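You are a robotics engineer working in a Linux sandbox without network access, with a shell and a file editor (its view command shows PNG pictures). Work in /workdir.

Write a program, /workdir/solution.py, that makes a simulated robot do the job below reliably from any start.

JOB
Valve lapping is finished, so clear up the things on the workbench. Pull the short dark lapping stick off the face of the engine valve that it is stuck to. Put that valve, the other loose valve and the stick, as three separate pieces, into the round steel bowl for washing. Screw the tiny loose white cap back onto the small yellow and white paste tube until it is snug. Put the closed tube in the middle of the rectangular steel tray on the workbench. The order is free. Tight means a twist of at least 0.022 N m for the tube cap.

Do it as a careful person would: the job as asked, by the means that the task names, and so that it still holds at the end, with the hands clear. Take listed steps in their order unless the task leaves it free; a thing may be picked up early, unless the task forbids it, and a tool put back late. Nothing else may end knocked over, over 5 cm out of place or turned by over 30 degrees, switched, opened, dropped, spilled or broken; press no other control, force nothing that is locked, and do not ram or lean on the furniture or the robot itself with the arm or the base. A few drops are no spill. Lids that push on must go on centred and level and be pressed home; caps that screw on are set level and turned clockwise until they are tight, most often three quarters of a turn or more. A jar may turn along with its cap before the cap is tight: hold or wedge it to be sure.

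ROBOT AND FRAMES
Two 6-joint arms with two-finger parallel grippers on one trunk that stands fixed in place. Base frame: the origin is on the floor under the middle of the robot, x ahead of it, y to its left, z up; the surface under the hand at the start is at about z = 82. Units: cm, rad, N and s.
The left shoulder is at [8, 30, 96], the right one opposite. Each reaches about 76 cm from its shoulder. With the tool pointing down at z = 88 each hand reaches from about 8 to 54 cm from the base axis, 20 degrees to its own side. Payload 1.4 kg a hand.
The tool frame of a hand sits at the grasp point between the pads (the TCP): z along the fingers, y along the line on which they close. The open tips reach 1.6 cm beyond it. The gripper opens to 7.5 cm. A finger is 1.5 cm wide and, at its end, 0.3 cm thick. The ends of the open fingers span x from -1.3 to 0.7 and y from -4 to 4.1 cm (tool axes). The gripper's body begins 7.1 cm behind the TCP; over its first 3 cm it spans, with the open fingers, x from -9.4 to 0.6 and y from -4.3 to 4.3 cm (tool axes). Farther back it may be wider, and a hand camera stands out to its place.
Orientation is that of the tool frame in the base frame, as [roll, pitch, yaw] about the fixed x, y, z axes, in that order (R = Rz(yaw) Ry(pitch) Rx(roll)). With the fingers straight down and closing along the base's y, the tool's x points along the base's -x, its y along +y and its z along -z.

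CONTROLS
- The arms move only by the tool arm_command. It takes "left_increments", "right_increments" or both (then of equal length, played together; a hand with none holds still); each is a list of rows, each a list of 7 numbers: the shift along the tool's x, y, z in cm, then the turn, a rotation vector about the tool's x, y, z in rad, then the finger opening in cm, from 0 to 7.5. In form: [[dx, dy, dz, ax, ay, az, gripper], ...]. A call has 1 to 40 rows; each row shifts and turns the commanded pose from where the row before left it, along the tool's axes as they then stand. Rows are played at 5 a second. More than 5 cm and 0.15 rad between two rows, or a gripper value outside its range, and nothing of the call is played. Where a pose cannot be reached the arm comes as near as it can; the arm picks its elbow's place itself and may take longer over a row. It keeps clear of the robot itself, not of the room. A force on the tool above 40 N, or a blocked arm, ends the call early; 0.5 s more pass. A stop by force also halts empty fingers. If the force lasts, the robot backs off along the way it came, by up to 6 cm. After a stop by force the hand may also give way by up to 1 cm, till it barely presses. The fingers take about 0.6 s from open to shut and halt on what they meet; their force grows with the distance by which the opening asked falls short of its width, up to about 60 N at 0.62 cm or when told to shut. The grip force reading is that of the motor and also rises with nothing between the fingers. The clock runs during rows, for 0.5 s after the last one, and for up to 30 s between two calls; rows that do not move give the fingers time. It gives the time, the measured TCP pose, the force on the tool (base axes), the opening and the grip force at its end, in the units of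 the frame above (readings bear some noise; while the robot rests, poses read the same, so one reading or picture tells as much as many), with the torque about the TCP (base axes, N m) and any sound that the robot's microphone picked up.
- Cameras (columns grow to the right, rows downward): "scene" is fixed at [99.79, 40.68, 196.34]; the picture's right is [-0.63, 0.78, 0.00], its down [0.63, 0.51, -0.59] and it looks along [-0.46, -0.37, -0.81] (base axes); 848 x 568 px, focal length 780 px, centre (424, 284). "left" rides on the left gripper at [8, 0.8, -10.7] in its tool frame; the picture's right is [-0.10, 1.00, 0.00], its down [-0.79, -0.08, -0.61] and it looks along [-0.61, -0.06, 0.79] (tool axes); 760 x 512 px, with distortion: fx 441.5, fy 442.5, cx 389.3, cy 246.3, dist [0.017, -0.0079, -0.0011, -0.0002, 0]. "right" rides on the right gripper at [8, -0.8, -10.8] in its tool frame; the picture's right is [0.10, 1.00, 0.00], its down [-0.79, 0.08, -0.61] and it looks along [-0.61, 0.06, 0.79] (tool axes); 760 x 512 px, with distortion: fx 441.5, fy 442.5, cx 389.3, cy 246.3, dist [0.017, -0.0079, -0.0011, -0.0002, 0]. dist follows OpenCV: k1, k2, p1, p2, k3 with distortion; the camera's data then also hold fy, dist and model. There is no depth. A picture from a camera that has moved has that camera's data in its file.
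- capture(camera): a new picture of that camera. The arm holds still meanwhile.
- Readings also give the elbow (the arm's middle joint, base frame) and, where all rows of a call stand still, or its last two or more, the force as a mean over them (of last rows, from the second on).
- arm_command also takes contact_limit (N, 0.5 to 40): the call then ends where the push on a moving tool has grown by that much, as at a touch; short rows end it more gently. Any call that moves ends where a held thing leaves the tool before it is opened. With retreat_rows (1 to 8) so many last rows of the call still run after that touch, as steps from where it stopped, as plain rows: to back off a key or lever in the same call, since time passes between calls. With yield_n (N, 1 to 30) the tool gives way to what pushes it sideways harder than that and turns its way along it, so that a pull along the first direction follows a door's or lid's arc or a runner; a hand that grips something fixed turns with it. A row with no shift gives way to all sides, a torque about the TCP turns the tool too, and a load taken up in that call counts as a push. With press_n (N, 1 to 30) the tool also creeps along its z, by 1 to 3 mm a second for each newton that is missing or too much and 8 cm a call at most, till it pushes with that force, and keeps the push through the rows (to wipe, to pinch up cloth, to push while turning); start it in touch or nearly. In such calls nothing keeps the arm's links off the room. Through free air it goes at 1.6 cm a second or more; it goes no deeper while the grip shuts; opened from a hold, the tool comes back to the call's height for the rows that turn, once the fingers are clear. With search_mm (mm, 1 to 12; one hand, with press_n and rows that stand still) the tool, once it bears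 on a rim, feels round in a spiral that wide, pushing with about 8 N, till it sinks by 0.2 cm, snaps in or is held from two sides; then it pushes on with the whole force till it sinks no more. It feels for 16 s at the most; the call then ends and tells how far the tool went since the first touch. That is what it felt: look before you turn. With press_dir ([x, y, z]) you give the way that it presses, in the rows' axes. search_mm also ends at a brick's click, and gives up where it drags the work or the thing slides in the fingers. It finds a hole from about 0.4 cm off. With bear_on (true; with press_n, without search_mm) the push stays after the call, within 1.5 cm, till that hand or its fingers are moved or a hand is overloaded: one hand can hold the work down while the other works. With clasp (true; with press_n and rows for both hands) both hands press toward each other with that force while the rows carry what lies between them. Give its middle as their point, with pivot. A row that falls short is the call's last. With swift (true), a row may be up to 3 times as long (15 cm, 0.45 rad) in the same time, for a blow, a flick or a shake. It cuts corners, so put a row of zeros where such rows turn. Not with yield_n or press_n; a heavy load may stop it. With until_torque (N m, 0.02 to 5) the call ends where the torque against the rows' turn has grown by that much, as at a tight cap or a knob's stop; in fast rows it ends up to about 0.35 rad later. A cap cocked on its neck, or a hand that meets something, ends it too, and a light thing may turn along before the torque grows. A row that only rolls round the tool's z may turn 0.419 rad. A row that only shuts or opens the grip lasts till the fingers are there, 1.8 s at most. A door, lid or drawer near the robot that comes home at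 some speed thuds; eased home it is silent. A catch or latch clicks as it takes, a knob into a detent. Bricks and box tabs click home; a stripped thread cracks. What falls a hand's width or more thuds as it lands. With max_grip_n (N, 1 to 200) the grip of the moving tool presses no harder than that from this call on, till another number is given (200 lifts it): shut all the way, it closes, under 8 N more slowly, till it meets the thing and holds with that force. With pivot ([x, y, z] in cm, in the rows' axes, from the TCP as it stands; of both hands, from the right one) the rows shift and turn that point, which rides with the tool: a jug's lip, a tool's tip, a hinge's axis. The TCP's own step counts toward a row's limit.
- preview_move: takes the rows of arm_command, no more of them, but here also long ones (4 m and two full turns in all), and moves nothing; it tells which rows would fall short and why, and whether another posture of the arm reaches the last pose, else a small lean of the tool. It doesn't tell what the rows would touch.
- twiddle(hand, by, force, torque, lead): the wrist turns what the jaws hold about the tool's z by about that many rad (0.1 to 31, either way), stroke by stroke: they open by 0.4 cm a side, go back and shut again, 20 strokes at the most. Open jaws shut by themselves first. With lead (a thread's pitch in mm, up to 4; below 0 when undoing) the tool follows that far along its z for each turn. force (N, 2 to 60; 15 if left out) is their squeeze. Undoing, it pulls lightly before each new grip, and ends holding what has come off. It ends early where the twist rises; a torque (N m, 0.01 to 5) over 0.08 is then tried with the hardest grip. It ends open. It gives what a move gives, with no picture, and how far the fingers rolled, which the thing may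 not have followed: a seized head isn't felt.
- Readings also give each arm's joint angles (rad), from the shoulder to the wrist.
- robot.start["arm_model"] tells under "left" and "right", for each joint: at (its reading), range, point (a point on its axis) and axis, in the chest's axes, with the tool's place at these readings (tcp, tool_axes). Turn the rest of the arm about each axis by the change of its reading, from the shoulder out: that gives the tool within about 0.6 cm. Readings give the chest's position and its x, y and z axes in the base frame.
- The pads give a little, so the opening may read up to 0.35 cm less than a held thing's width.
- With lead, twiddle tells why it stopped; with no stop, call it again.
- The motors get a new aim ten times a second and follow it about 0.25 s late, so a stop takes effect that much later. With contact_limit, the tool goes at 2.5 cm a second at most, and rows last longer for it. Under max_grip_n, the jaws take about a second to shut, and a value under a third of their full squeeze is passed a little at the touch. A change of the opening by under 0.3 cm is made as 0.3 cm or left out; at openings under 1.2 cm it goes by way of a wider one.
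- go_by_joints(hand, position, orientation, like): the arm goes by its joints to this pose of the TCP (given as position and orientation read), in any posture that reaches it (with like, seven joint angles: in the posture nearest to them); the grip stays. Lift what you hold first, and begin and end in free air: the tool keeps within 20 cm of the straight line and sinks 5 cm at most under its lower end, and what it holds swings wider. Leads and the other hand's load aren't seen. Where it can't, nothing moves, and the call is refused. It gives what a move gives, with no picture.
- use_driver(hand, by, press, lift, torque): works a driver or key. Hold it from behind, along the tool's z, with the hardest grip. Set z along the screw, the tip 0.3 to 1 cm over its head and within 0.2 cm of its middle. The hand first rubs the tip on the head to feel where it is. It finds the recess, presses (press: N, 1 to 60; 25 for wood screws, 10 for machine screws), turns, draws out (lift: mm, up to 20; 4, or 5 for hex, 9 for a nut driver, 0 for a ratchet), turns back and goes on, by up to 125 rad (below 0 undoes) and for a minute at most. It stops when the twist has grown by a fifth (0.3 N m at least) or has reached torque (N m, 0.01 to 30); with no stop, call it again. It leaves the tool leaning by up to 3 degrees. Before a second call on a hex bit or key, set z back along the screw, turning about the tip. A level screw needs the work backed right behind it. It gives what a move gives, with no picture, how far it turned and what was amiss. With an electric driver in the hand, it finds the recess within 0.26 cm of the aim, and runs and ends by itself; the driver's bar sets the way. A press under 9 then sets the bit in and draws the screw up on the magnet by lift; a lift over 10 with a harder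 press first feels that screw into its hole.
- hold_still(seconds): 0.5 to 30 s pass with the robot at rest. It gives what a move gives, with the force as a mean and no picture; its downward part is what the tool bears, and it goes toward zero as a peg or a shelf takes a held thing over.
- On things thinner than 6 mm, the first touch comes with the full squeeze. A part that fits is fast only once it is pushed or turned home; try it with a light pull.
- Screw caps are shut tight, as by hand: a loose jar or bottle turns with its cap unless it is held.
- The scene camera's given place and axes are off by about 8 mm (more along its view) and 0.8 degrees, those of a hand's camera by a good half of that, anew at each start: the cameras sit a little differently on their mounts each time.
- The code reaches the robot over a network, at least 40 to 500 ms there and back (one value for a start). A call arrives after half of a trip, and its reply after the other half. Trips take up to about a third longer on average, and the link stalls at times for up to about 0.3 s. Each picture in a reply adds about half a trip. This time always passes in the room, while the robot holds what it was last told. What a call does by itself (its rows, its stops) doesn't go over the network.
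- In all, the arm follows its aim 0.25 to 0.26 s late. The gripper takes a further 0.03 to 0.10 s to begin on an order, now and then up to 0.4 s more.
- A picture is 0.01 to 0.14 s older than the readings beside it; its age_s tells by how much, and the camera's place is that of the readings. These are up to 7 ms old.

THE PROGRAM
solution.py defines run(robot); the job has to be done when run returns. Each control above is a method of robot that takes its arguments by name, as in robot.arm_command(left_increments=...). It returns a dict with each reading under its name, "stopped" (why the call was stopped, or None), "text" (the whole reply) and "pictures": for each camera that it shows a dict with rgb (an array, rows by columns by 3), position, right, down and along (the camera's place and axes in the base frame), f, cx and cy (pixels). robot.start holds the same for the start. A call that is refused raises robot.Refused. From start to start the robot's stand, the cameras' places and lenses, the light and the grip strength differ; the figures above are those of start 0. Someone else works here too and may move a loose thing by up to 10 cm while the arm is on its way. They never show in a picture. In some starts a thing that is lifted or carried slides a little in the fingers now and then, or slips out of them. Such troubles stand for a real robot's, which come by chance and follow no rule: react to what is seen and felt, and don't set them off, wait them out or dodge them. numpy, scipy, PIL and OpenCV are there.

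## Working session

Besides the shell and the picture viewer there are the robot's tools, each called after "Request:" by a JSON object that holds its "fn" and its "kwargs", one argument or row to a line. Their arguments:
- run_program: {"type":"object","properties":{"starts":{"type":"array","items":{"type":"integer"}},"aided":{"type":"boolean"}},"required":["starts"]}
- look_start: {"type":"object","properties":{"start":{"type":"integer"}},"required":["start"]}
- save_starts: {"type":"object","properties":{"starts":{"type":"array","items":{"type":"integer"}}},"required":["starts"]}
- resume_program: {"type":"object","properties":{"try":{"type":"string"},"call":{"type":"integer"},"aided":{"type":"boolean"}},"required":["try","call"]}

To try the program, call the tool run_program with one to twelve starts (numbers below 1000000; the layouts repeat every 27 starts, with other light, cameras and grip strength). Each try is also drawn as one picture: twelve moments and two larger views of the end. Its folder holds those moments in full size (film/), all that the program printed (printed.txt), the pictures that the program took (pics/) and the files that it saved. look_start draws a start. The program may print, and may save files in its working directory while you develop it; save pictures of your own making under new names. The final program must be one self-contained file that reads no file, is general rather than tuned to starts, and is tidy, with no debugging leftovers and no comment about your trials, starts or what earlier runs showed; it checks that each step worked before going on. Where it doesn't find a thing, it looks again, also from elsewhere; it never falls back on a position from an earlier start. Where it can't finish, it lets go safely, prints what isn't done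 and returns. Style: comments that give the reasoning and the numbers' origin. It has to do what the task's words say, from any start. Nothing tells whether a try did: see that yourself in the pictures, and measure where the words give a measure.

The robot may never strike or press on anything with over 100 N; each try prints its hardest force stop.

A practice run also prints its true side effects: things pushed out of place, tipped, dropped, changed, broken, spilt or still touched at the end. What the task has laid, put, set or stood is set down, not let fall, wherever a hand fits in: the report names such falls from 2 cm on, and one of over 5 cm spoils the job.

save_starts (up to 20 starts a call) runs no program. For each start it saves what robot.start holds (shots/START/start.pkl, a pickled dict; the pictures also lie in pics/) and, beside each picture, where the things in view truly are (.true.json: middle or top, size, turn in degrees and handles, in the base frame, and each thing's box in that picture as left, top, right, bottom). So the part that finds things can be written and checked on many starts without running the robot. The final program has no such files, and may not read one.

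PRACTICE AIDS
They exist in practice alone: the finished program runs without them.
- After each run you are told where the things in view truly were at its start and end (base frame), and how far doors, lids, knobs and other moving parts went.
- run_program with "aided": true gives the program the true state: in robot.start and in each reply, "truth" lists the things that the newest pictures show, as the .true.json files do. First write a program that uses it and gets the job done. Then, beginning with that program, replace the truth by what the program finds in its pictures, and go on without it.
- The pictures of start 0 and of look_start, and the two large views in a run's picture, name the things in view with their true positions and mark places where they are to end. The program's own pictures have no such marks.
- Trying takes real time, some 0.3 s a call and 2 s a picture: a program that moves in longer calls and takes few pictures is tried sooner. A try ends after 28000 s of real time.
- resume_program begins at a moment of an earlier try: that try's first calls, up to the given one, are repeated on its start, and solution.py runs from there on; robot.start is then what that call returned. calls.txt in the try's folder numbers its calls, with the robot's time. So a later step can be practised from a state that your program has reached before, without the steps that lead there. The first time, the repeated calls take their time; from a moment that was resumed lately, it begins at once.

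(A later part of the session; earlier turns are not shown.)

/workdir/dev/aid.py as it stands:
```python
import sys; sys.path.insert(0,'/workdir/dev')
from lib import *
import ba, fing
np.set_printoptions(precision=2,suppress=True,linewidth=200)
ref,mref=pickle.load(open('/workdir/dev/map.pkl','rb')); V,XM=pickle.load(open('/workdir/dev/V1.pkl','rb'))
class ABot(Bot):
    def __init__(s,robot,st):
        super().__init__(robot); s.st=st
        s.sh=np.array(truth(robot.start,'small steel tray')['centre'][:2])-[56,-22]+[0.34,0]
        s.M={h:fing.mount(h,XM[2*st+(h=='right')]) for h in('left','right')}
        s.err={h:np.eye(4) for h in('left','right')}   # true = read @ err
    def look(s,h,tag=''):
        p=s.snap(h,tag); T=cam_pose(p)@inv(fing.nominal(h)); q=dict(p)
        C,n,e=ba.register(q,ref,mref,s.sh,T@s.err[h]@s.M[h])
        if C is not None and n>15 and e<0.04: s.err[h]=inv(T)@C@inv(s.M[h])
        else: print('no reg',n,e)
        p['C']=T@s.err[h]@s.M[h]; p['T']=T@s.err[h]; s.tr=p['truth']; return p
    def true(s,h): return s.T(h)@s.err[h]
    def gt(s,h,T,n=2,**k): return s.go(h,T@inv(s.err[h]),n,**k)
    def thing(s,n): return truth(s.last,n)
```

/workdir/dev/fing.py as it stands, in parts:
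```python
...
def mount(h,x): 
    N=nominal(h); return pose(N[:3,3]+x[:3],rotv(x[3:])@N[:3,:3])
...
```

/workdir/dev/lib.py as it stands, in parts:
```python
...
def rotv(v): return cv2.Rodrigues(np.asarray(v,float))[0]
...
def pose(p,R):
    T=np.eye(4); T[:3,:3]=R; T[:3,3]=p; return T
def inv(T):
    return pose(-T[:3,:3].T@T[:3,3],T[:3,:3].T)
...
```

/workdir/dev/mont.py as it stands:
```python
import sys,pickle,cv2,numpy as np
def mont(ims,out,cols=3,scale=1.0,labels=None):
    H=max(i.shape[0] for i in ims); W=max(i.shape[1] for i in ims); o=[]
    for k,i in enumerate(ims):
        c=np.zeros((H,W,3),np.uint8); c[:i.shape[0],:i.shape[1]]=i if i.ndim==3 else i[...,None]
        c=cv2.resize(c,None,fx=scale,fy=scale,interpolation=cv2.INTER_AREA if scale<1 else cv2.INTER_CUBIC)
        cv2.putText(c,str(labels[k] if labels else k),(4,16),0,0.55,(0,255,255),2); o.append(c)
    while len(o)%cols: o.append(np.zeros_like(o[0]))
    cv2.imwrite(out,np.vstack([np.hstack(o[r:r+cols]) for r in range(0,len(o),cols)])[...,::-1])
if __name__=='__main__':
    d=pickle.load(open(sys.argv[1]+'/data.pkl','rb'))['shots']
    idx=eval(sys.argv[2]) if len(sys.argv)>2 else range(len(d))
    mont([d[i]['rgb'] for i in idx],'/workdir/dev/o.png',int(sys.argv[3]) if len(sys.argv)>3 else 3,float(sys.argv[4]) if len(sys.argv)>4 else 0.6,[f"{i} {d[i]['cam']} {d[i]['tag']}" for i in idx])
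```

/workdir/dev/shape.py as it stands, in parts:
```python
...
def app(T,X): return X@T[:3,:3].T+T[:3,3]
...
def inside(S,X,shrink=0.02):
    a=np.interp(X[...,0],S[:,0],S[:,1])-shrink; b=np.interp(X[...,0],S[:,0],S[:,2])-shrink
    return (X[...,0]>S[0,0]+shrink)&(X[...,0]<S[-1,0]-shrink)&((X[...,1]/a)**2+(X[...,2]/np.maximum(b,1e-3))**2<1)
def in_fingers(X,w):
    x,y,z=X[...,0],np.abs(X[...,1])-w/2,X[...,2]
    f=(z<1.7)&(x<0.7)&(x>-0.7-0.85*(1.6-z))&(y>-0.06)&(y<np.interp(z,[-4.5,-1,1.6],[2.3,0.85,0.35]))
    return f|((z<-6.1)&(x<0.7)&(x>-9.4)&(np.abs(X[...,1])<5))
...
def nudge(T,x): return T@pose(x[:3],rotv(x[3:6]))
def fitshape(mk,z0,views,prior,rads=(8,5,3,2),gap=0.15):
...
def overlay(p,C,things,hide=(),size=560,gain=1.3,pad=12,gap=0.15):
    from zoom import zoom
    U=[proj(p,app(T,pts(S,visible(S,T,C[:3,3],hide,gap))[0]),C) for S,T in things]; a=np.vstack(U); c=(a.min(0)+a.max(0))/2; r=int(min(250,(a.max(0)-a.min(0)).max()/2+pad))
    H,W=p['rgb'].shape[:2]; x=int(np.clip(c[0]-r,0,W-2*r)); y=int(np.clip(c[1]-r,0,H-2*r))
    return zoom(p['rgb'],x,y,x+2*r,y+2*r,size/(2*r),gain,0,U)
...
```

View /workdir/dev/o.png

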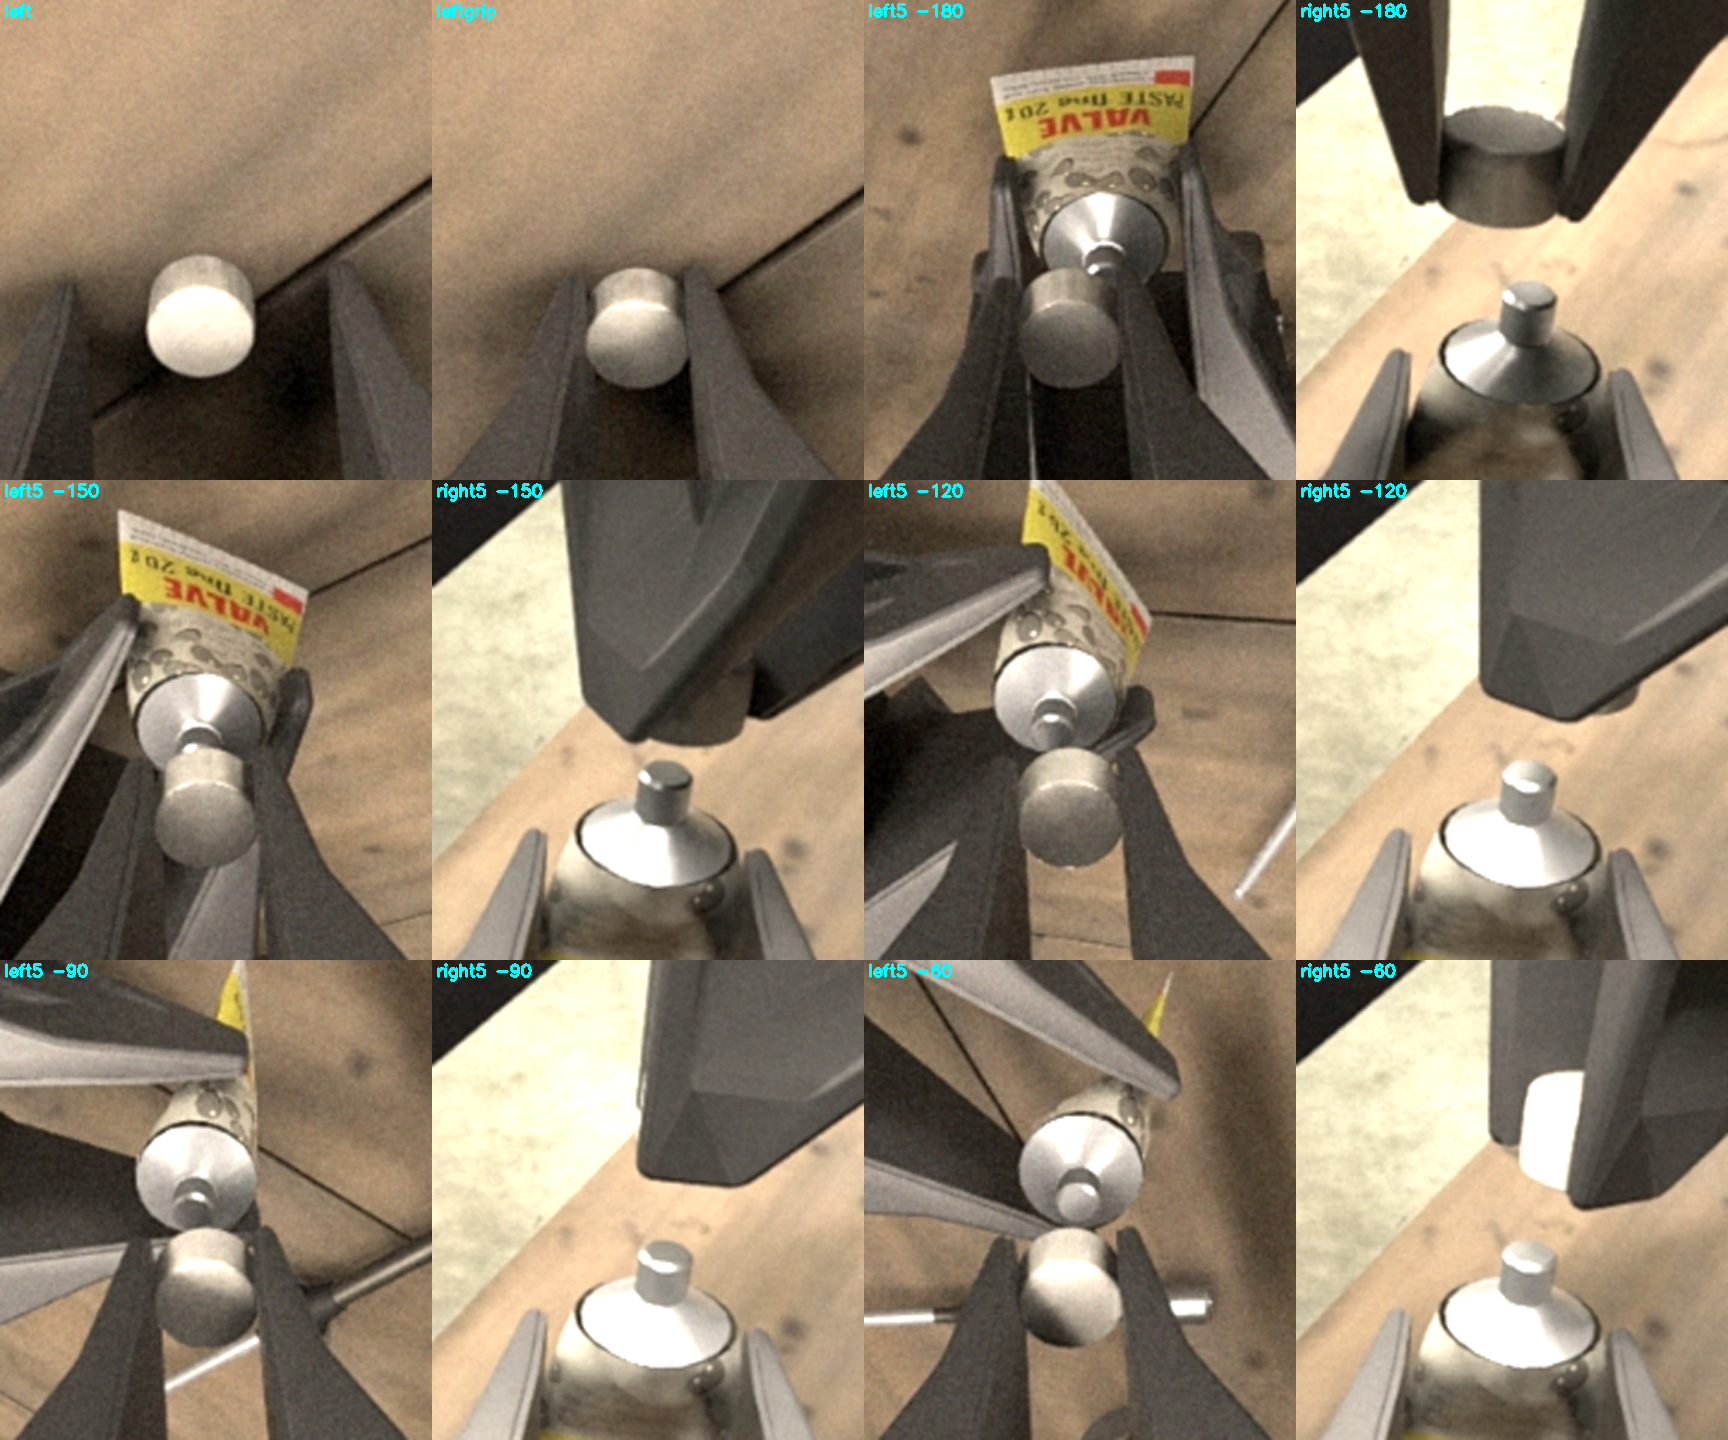

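```bash
cd /workdir
cat > dev/t9.py <<'EOF'
import sys; sys.path.insert(0,'/workdir/dev')
from shape import *
from mont import mont
np.set_printoptions(precision=3,suppress=True,linewidth=200)
d=pickle.load(open('runs/008_start5/data.pkl','rb'))['shots']
V,XM=pickle.load(open('dev/V1.pkl','rb')); import fing
M={h:fing.mount(h,XM[10+(h=='right')]) for h in('left','right')}
def tube(z):
    L,y1,y0,sh,nz,rn,rs,wc,w1,t1,w0,t0,rb=z
    return np.array([[-L,wc,.03,1],[-y1,w1,t1,1],[-y0,w0,t0,1],[-sh-.03,rb,rs,0],[-sh,rs,rs,1],[-nz,rn,rn,1],[0,rn,rn,1]])
def cap(z): return np.array([[-z[0],z[1],z[1],1],[0,z[2],z[2],1]])
pairs=[(d[i],d[i+1]) for i in(14,16,18,24)]
# frames: everything in each camera's own tool frame
rel=[inv(r['T'])@l['T'] for l,r in pairs]
TU=pose([1.95,0,0.85],np.eye(3)); CA=pose([0,0,0.9],rotv([0,np.pi/2,0]))
def poses(z,k): return nudge(TU,z[:6]),nudge(CA,np.r_[z[6:9],0,z[9:11]]),nudge(rel[k],z[27+6*k:33+6*k])
z0=np.r_[np.zeros(11),6.24,5.2,3.25,1.0,.52,.31,.95,1.99,1.8,.2,1.45,.5,.97, .88,.735,.735,np.zeros(24)]
views=[];spec=[]
for k,(l,r) in enumerate(pairs):
    for p in(l,r):
        h=p['cam']; toR=rel[k] if h=='left' else np.eye(4); toL=inv(rel[k])@toR
        hide=[lambda X,T=toR:in_fingers(app(T,X),2.74),lambda X,T=toL:in_fingers(app(T,X),1.5)]
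        hc=lambda X,T=inv(CA)@toL:inside(cap([.9,.74,.74]),app(T,X),-0.05)
        views.append((p,M[h],hide+[hc])); spec.append((k,h,'t'))
        views.append((p,M[h],hide)); spec.append((k,h,'c'))
def mk(z,i):
    k,h,o=spec[i]; tu,ca,re=poses(z,k)
    if o=='t': return tube(z[11:24]),(tu if h=='right' else inv(re)@tu)
    return cap(z[24:27]),(ca if h=='left' else re@ca)
W=lambda wd:np.r_[1,1,1,5,5,5,1,3,1,5,20,np.full(16,wd),np.tile([5,5,5,100,100,100],4)]
z,er=fitshape(mk,z0,views,lambda z:(z-z0)*W(300),(10,6)); print(z[:11],er)
z,er=fitshape(mk,z,views,lambda z:(z-z0)*W(10),(4,3,2)); print(z[:11],'\n',z[11:27],'\n',z[27:].reshape(-1,6),er)
print(poses(z,0)[:2])
mont([overlay(views[i][0],views[i][1],[mk(z,i),mk(z,i+1)],views[i][2][:2],560,1.5) for i in(4,6,8,10,0,12)],'dev/o.png',3)
EOF
time python3 dev/t9.py
```

```text
[ 0.07   0.065  0.029 -0.029  0.03  -0.    -0.05  -0.006 -0.13  -0.021 -0.019] 0.5727644730773535
[ 0.027  0.079  0.076 -0.01   0.047  0.017 -0.039  0.002 -0.124 -0.029 -0.009] 
 [5.929 5.359 3.204 0.942 0.514 0.323 0.964 1.927 1.838 0.142 1.552 0.883 1.103 0.854 0.711 0.709] 
 [[ 0.052  0.059  0.047 -0.001  0.006 -0.169]
 [-0.031 -0.024  0.042 -0.011  0.024 -0.186]
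 [ 0.056  0.092  0.078  0.003  0.017 -0.166]
 [-0.054 -0.089 -0.052 -0.015  0.018  0.331]] 0.31365007728229966
(array([[ 0.999, -0.017,  0.047,  1.977],
       [ 0.017,  1.   ,  0.01 ,  0.079],
       [-0.047, -0.01 ,  0.999,  0.926],
       [ 0.   ,  0.   ,  0.   ,  1.   ]]), array([[ 0.029,  0.   ,  1.   , -0.124],
       [-0.009,  1.   ,  0.   ,  0.002],
       [-1.   , -0.009,  0.029,  0.939],
       [ 0.   ,  0.   ,  0.   ,  1.   ]]))
real	0m7.008s
user	0m12.648s
sys	0m0.119s
```

View /workdir/dev/o.png

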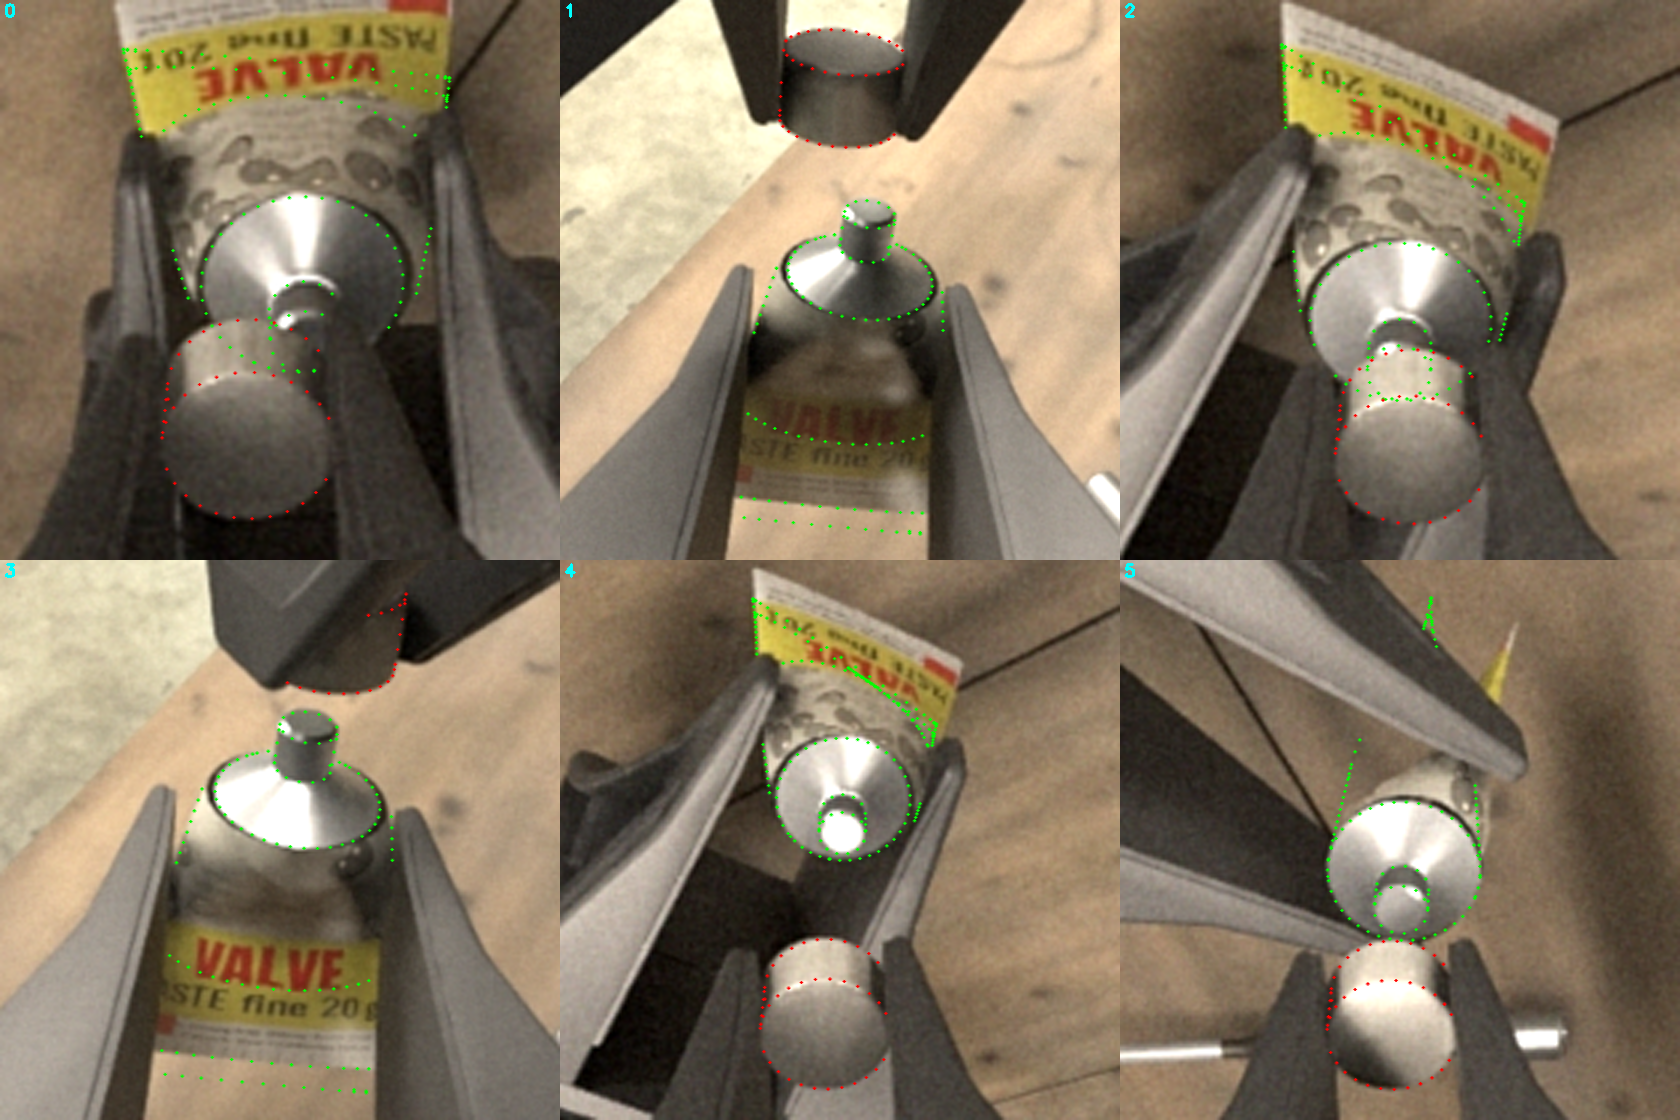

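```bash
cd /workdir; ls; ls dev runs; cat solution.py; cat dev/lib.py
```

```text
dev
pics
runs
shots
solution.py
start0
dev:
V0.pkl
V1.pkl
__pycache__
aid.py
ba.py
e4.pkl
fing.py
fing2.py
lib.py
m0.png
m18.png
m9.png
map.pkl
mkmap.py
mont.py
o.png
shape.py
t1.py
t2.py
t3.py
t4.py
t5.py
t6.py
t7.py
t8.py
t9.py
z.png
zoom.py

runs:
003_start0
004_start0
005_start5
006_start5
007_start5
008_start5
import sys; sys.path.insert(0,'/workdir/dev')
from aid import *
def run(robot):
    b=ABot(robot,5)
    try:
        h='left'; b.grip[h]=3.5
        for z in(91,87,85):
            c=np.array(b.thing('tube cap')['centre']); R=down(-35)
            b.gt(h,pose([*c[:2],z],R)); b.look(h)
        b.gt(h,pose([*c[:2],83.9],R),3); b.look(h); print(b.true(h)); b.show(h)
        b.fingers(h,0,6,max_grip_n=10); b.show(h); b.look(h,'grip'); print(b.thing('tube cap'))
        b.gt(h,pose([*c[:2],92],R),1); b.look(h,'lift'); b.show(h); print(b.thing('tube cap'))
        b.gt(h,pose([34,22,100],R),1)
        h='right'; b.grip[h]=5
        for z in(91,87,85):
            t=b.thing('valve paste tube'); c=np.array(t['centre']); R=down(80); g=c+R[:,0]*1.3
            b.gt(h,pose([*g[:2],z],R)); b.look(h)
        b.gt(h,pose([*g[:2],83.8],R),3); b.look(h); print(b.true(h)); b.show(h)
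        b.fingers(h,0,6,max_grip_n=20); b.show(h); b.look(h,'grip'); print(b.thing('valve paste tube'))
        b.gt(h,pose([*g[:2],92],R),1); b.look(h,'lift'); b.show(h); print(b.thing('valve paste tube'))
        Rr=sideways(20,30); P=np.array([34,2,94.]); n=Rr[:,0]
        b.joints('right',pose(P,Rr)); b.gt('right',pose(P,Rr)); b.look('right'); b.gt('right',pose(P,Rr)); b.look('right')
        P=P+Rr[:,2]*0.9
        for d,az in [(8,-150),(5,-180),(5,-150),(5,-120),(5,-90),(5,-60),(5,-120)]:
            b.gt('left',pose(P+n*d,over(Rr,az))); b.show('left'); b.look('left',f'{d} {az}'); b.look('right',f'{d} {az}')
        print(b.thing('tube cap'),b.thing('valve paste tube'))
    finally: b.save()
import numpy as np, cv2, pickle, os
from scipy.spatial.transform import Rotation as Rot
def rotv(v): return cv2.Rodrigues(np.asarray(v,float))[0]
def logr(R): return Rot.from_matrix(R).as_rotvec()
def pose(p,R):
    T=np.eye(4); T[:3,:3]=R; T[:3,3]=p; return T
def inv(T):
    return pose(-T[:3,:3].T@T[:3,3],T[:3,:3].T)
def unit(v):
    v=np.asarray(v,float); return v/np.linalg.norm(v)
def read_pose(r,h):
    return pose(r[h+'_position'],Rot.from_euler('xyz',r[h+'_orientation']).as_matrix())
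DOWN=np.array([[-1.,0,0],[0,1,0],[0,0,-1]])
def down(yaw=0,tilt=0,side=0):
    "yaw about base z, tilt outward, side lean (degrees)"
    return rotv([0,0,np.radians(yaw)])@rotv([0,-np.radians(tilt),0])@rotv([np.radians(side),0,0])@DOWN
J=[0,1,3,4,5,6]
class Kin:
    def __init__(s,start,h):
        m=start['arm_model'][h]; c=np.array(start['chest position'])
        s.q0=np.array(m['at'])[J]; s.lim=np.array(m['range'])[J]
        s.pt=np.array(m['point'])[J]+c; s.ax=np.array([unit(m['axis'][j]) for j in J])
        s.T0=pose(np.array(m['tcp'])+c,Rot.from_matrix(np.array(m['tool_axes']).T).as_matrix())
    def fk(s,q,jac=False):
        T=np.eye(4); A=[];P=[]
        for i in range(6):
            A.append(T[:3,:3]@s.ax[i]); P.append(T[:3,:3]@s.pt[i]+T[:3,3])
            R=rotv(s.ax[i]*(q[i]-s.q0[i])); T=T@pose(s.pt[i]-R@s.pt[i],R)
        T=T@s.T0
        if not jac: return T
        A=np.array(A);P=np.array(P)
        return T,np.vstack([np.cross(A,T[:3,3]-P).T,A.T])
    def ik(s,T,q=None,margin=0.0):
        q=(s.q0 if q is None else q).copy()
        W=np.array([1,1,1,15,15,15.])
        for it in range(60):
            F,Jm=s.fk(q,True)
            e=np.r_[T[:3,3]-F[:3,3],logr(T[:3,:3]@F[:3,:3].T)]*W
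            if np.linalg.norm(e)<0.02: return q
            Jm=Jm*W[:,None]
            d=np.linalg.solve(Jm.T@Jm+0.5*np.eye(6),Jm.T@e)
            d*=min(1,0.4/np.abs(d).max())
            q=np.clip(q+d,s.lim[:,0]+margin,s.lim[:,1]-margin)
        return None
class Bot:
    def __init__(s,robot):
        s.r=robot; s.last=robot.start; s.log=[]; s.shots=[]
        s.kin={h:Kin(robot.start,h) for h in('left','right')} if 'arm_model' in robot.start else {h:Kin(pickle.load(open('/workdir/shots/0/start.pkl','rb')),h) for h in('left','right')}
        s.grip={h:(7.5 if robot.start[h+'_grasp_force']<1 else 0) for h in('left','right')}
    def T(s,h): return read_pose(s.last,h)
    def q(s,h): return np.array(s.last[h+'_joint angles'])[J]
    def cmd(s,**k):
        s.last=s.r.arm_command(**k); s.log.append({a:b for a,b in s.last.items() if a!='pictures'})
        if s.last['stopped']: print('STOP',s.last['stopped'])
        for a,b in s.last.items():
            if 'reach' in a: print(a,b)
        return s.last
    def play(s,h,path,**k):
        rows=[]
        for A,B in zip(path,path[1:]):
            D=inv(A)@B; rows.append([*map(float,D[:3,3]),*map(float,logr(D[:3,:3])),s.grip[h]])
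        for i in range(0,len(rows),40):
            r=s.cmd(**{h+'_increments':rows[i:i+40]},**k)
            if r['stopped']: break
        return r
    def line(s,h,B,step=2.5,turn=0.1,**k):
        A=s.T(h); d=B[:3,3]-A[:3,3]; w=logr(B[:3,:3]@A[:3,:3].T)
        n=int(max(1,np.ceil(np.linalg.norm(d)/step),np.ceil(np.linalg.norm(w)/turn)))
        return s.play(h,[pose(A[:3,3]+d*t,rotv(w*t)@A[:3,:3]) for t in np.linspace(0,1,n+1)],**k)
    def joints(s,h,B):
        K=s.kin[h]; q0=s.q(h); q1=K.ik(B,q0)
        if q1 is None: q1=K.ik(B)
        assert q1 is not None
        n=int(np.ceil(np.abs(q1-q0).sum()/0.1))+1
        return s.play(h,[K.fk(q0+(q1-q0)*t) for t in np.linspace(0,1,n+1)])
    def go(s,h,B,n=2,**k):
        for i in range(n):
            r=s.line(h,B,**k)
            if r['stopped']: break
        return r
    def fingers(s,h,w,rows=1,**k):
        s.grip[h]=w
        return s.cmd(**{h+'_increments':[[0,0,0,0,0,0,w]]*rows},**k)
    def snap(s,c,tag=''):
        r=s.r.capture(camera=c); p=r['pictures'][c]
        p=dict(p,cam=c,tag=tag,truth=r.get('truth'),state={a:b for a,b in s.last.items() if a not in('pictures','arm_model','truth')})
        s.shots.append(p); return p
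    def show(s,h,tag=''):
        r=s.last; print(tag,r['time'],h,r[h+'_position'],r[h+'_orientation'],'F',r[h+'_wrist_force'],'q',np.round(s.q(h),2).tolist(),'w',r[h+'_width'],r[h+'_grasp_force'],r['stopped'])
    def save(s): pickle.dump(dict(shots=s.shots,log=s.log),open('data.pkl','wb'))
def truth(r,name):
    for t in r['truth']:
        if t['name']==name: return t
def cam_pose(p):
    R=np.array([p['right'],p['down'],p['along']]).T
    return pose(p['position'],Rot.from_matrix(R).as_matrix())
def cam_K(p): return np.array([[p['f'],0,p['cx']],[0,p.get('fy',p['f']),p['cy']],[0,0,1.]])
def cam_D(p): return np.array(p.get('dist',np.zeros(5)),float)
def proj(p,X,C=None):
    C=cam_pose(p) if C is None else C
    X=np.asarray(X,float); Y=(X.reshape(-1,3)-C[:3,3])@C[:3,:3]
    return cv2.projectPoints(Y,np.zeros(3),np.zeros(3),cam_K(p),cam_D(p))[0].reshape(X.shape[:-1]+(2,))
def rays(p,uv,C=None):
    C=cam_pose(p) if C is None else C
    n=cv2.undistortPoints(np.asarray(uv,float).reshape(-1,1,2),cam_K(p),cam_D(p)).reshape(-1,2)
    return np.c_[n,np.ones(len(n))]@C[:3,:3].T
def onplane(p,uv,z,C=None):
    C=cam_pose(p) if C is None else C
    d=rays(p,uv,C); return C[:3,3]+d*((z-C[2,3])/d[:,2])[:,None]
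def sideways(a,yaw): return rotv([0,0,np.radians(yaw)])@rotv([np.radians(-a),0,0])@np.array([[0,0,1],[1,0,0],[0,1,0.]]).T
def over(Rr,az):
    n=Rr[:,0]; xl=rotv(n*np.radians(az))@(-Rr[:,2]); return np.array([xl,np.cross(-n,xl),-n]).T
```

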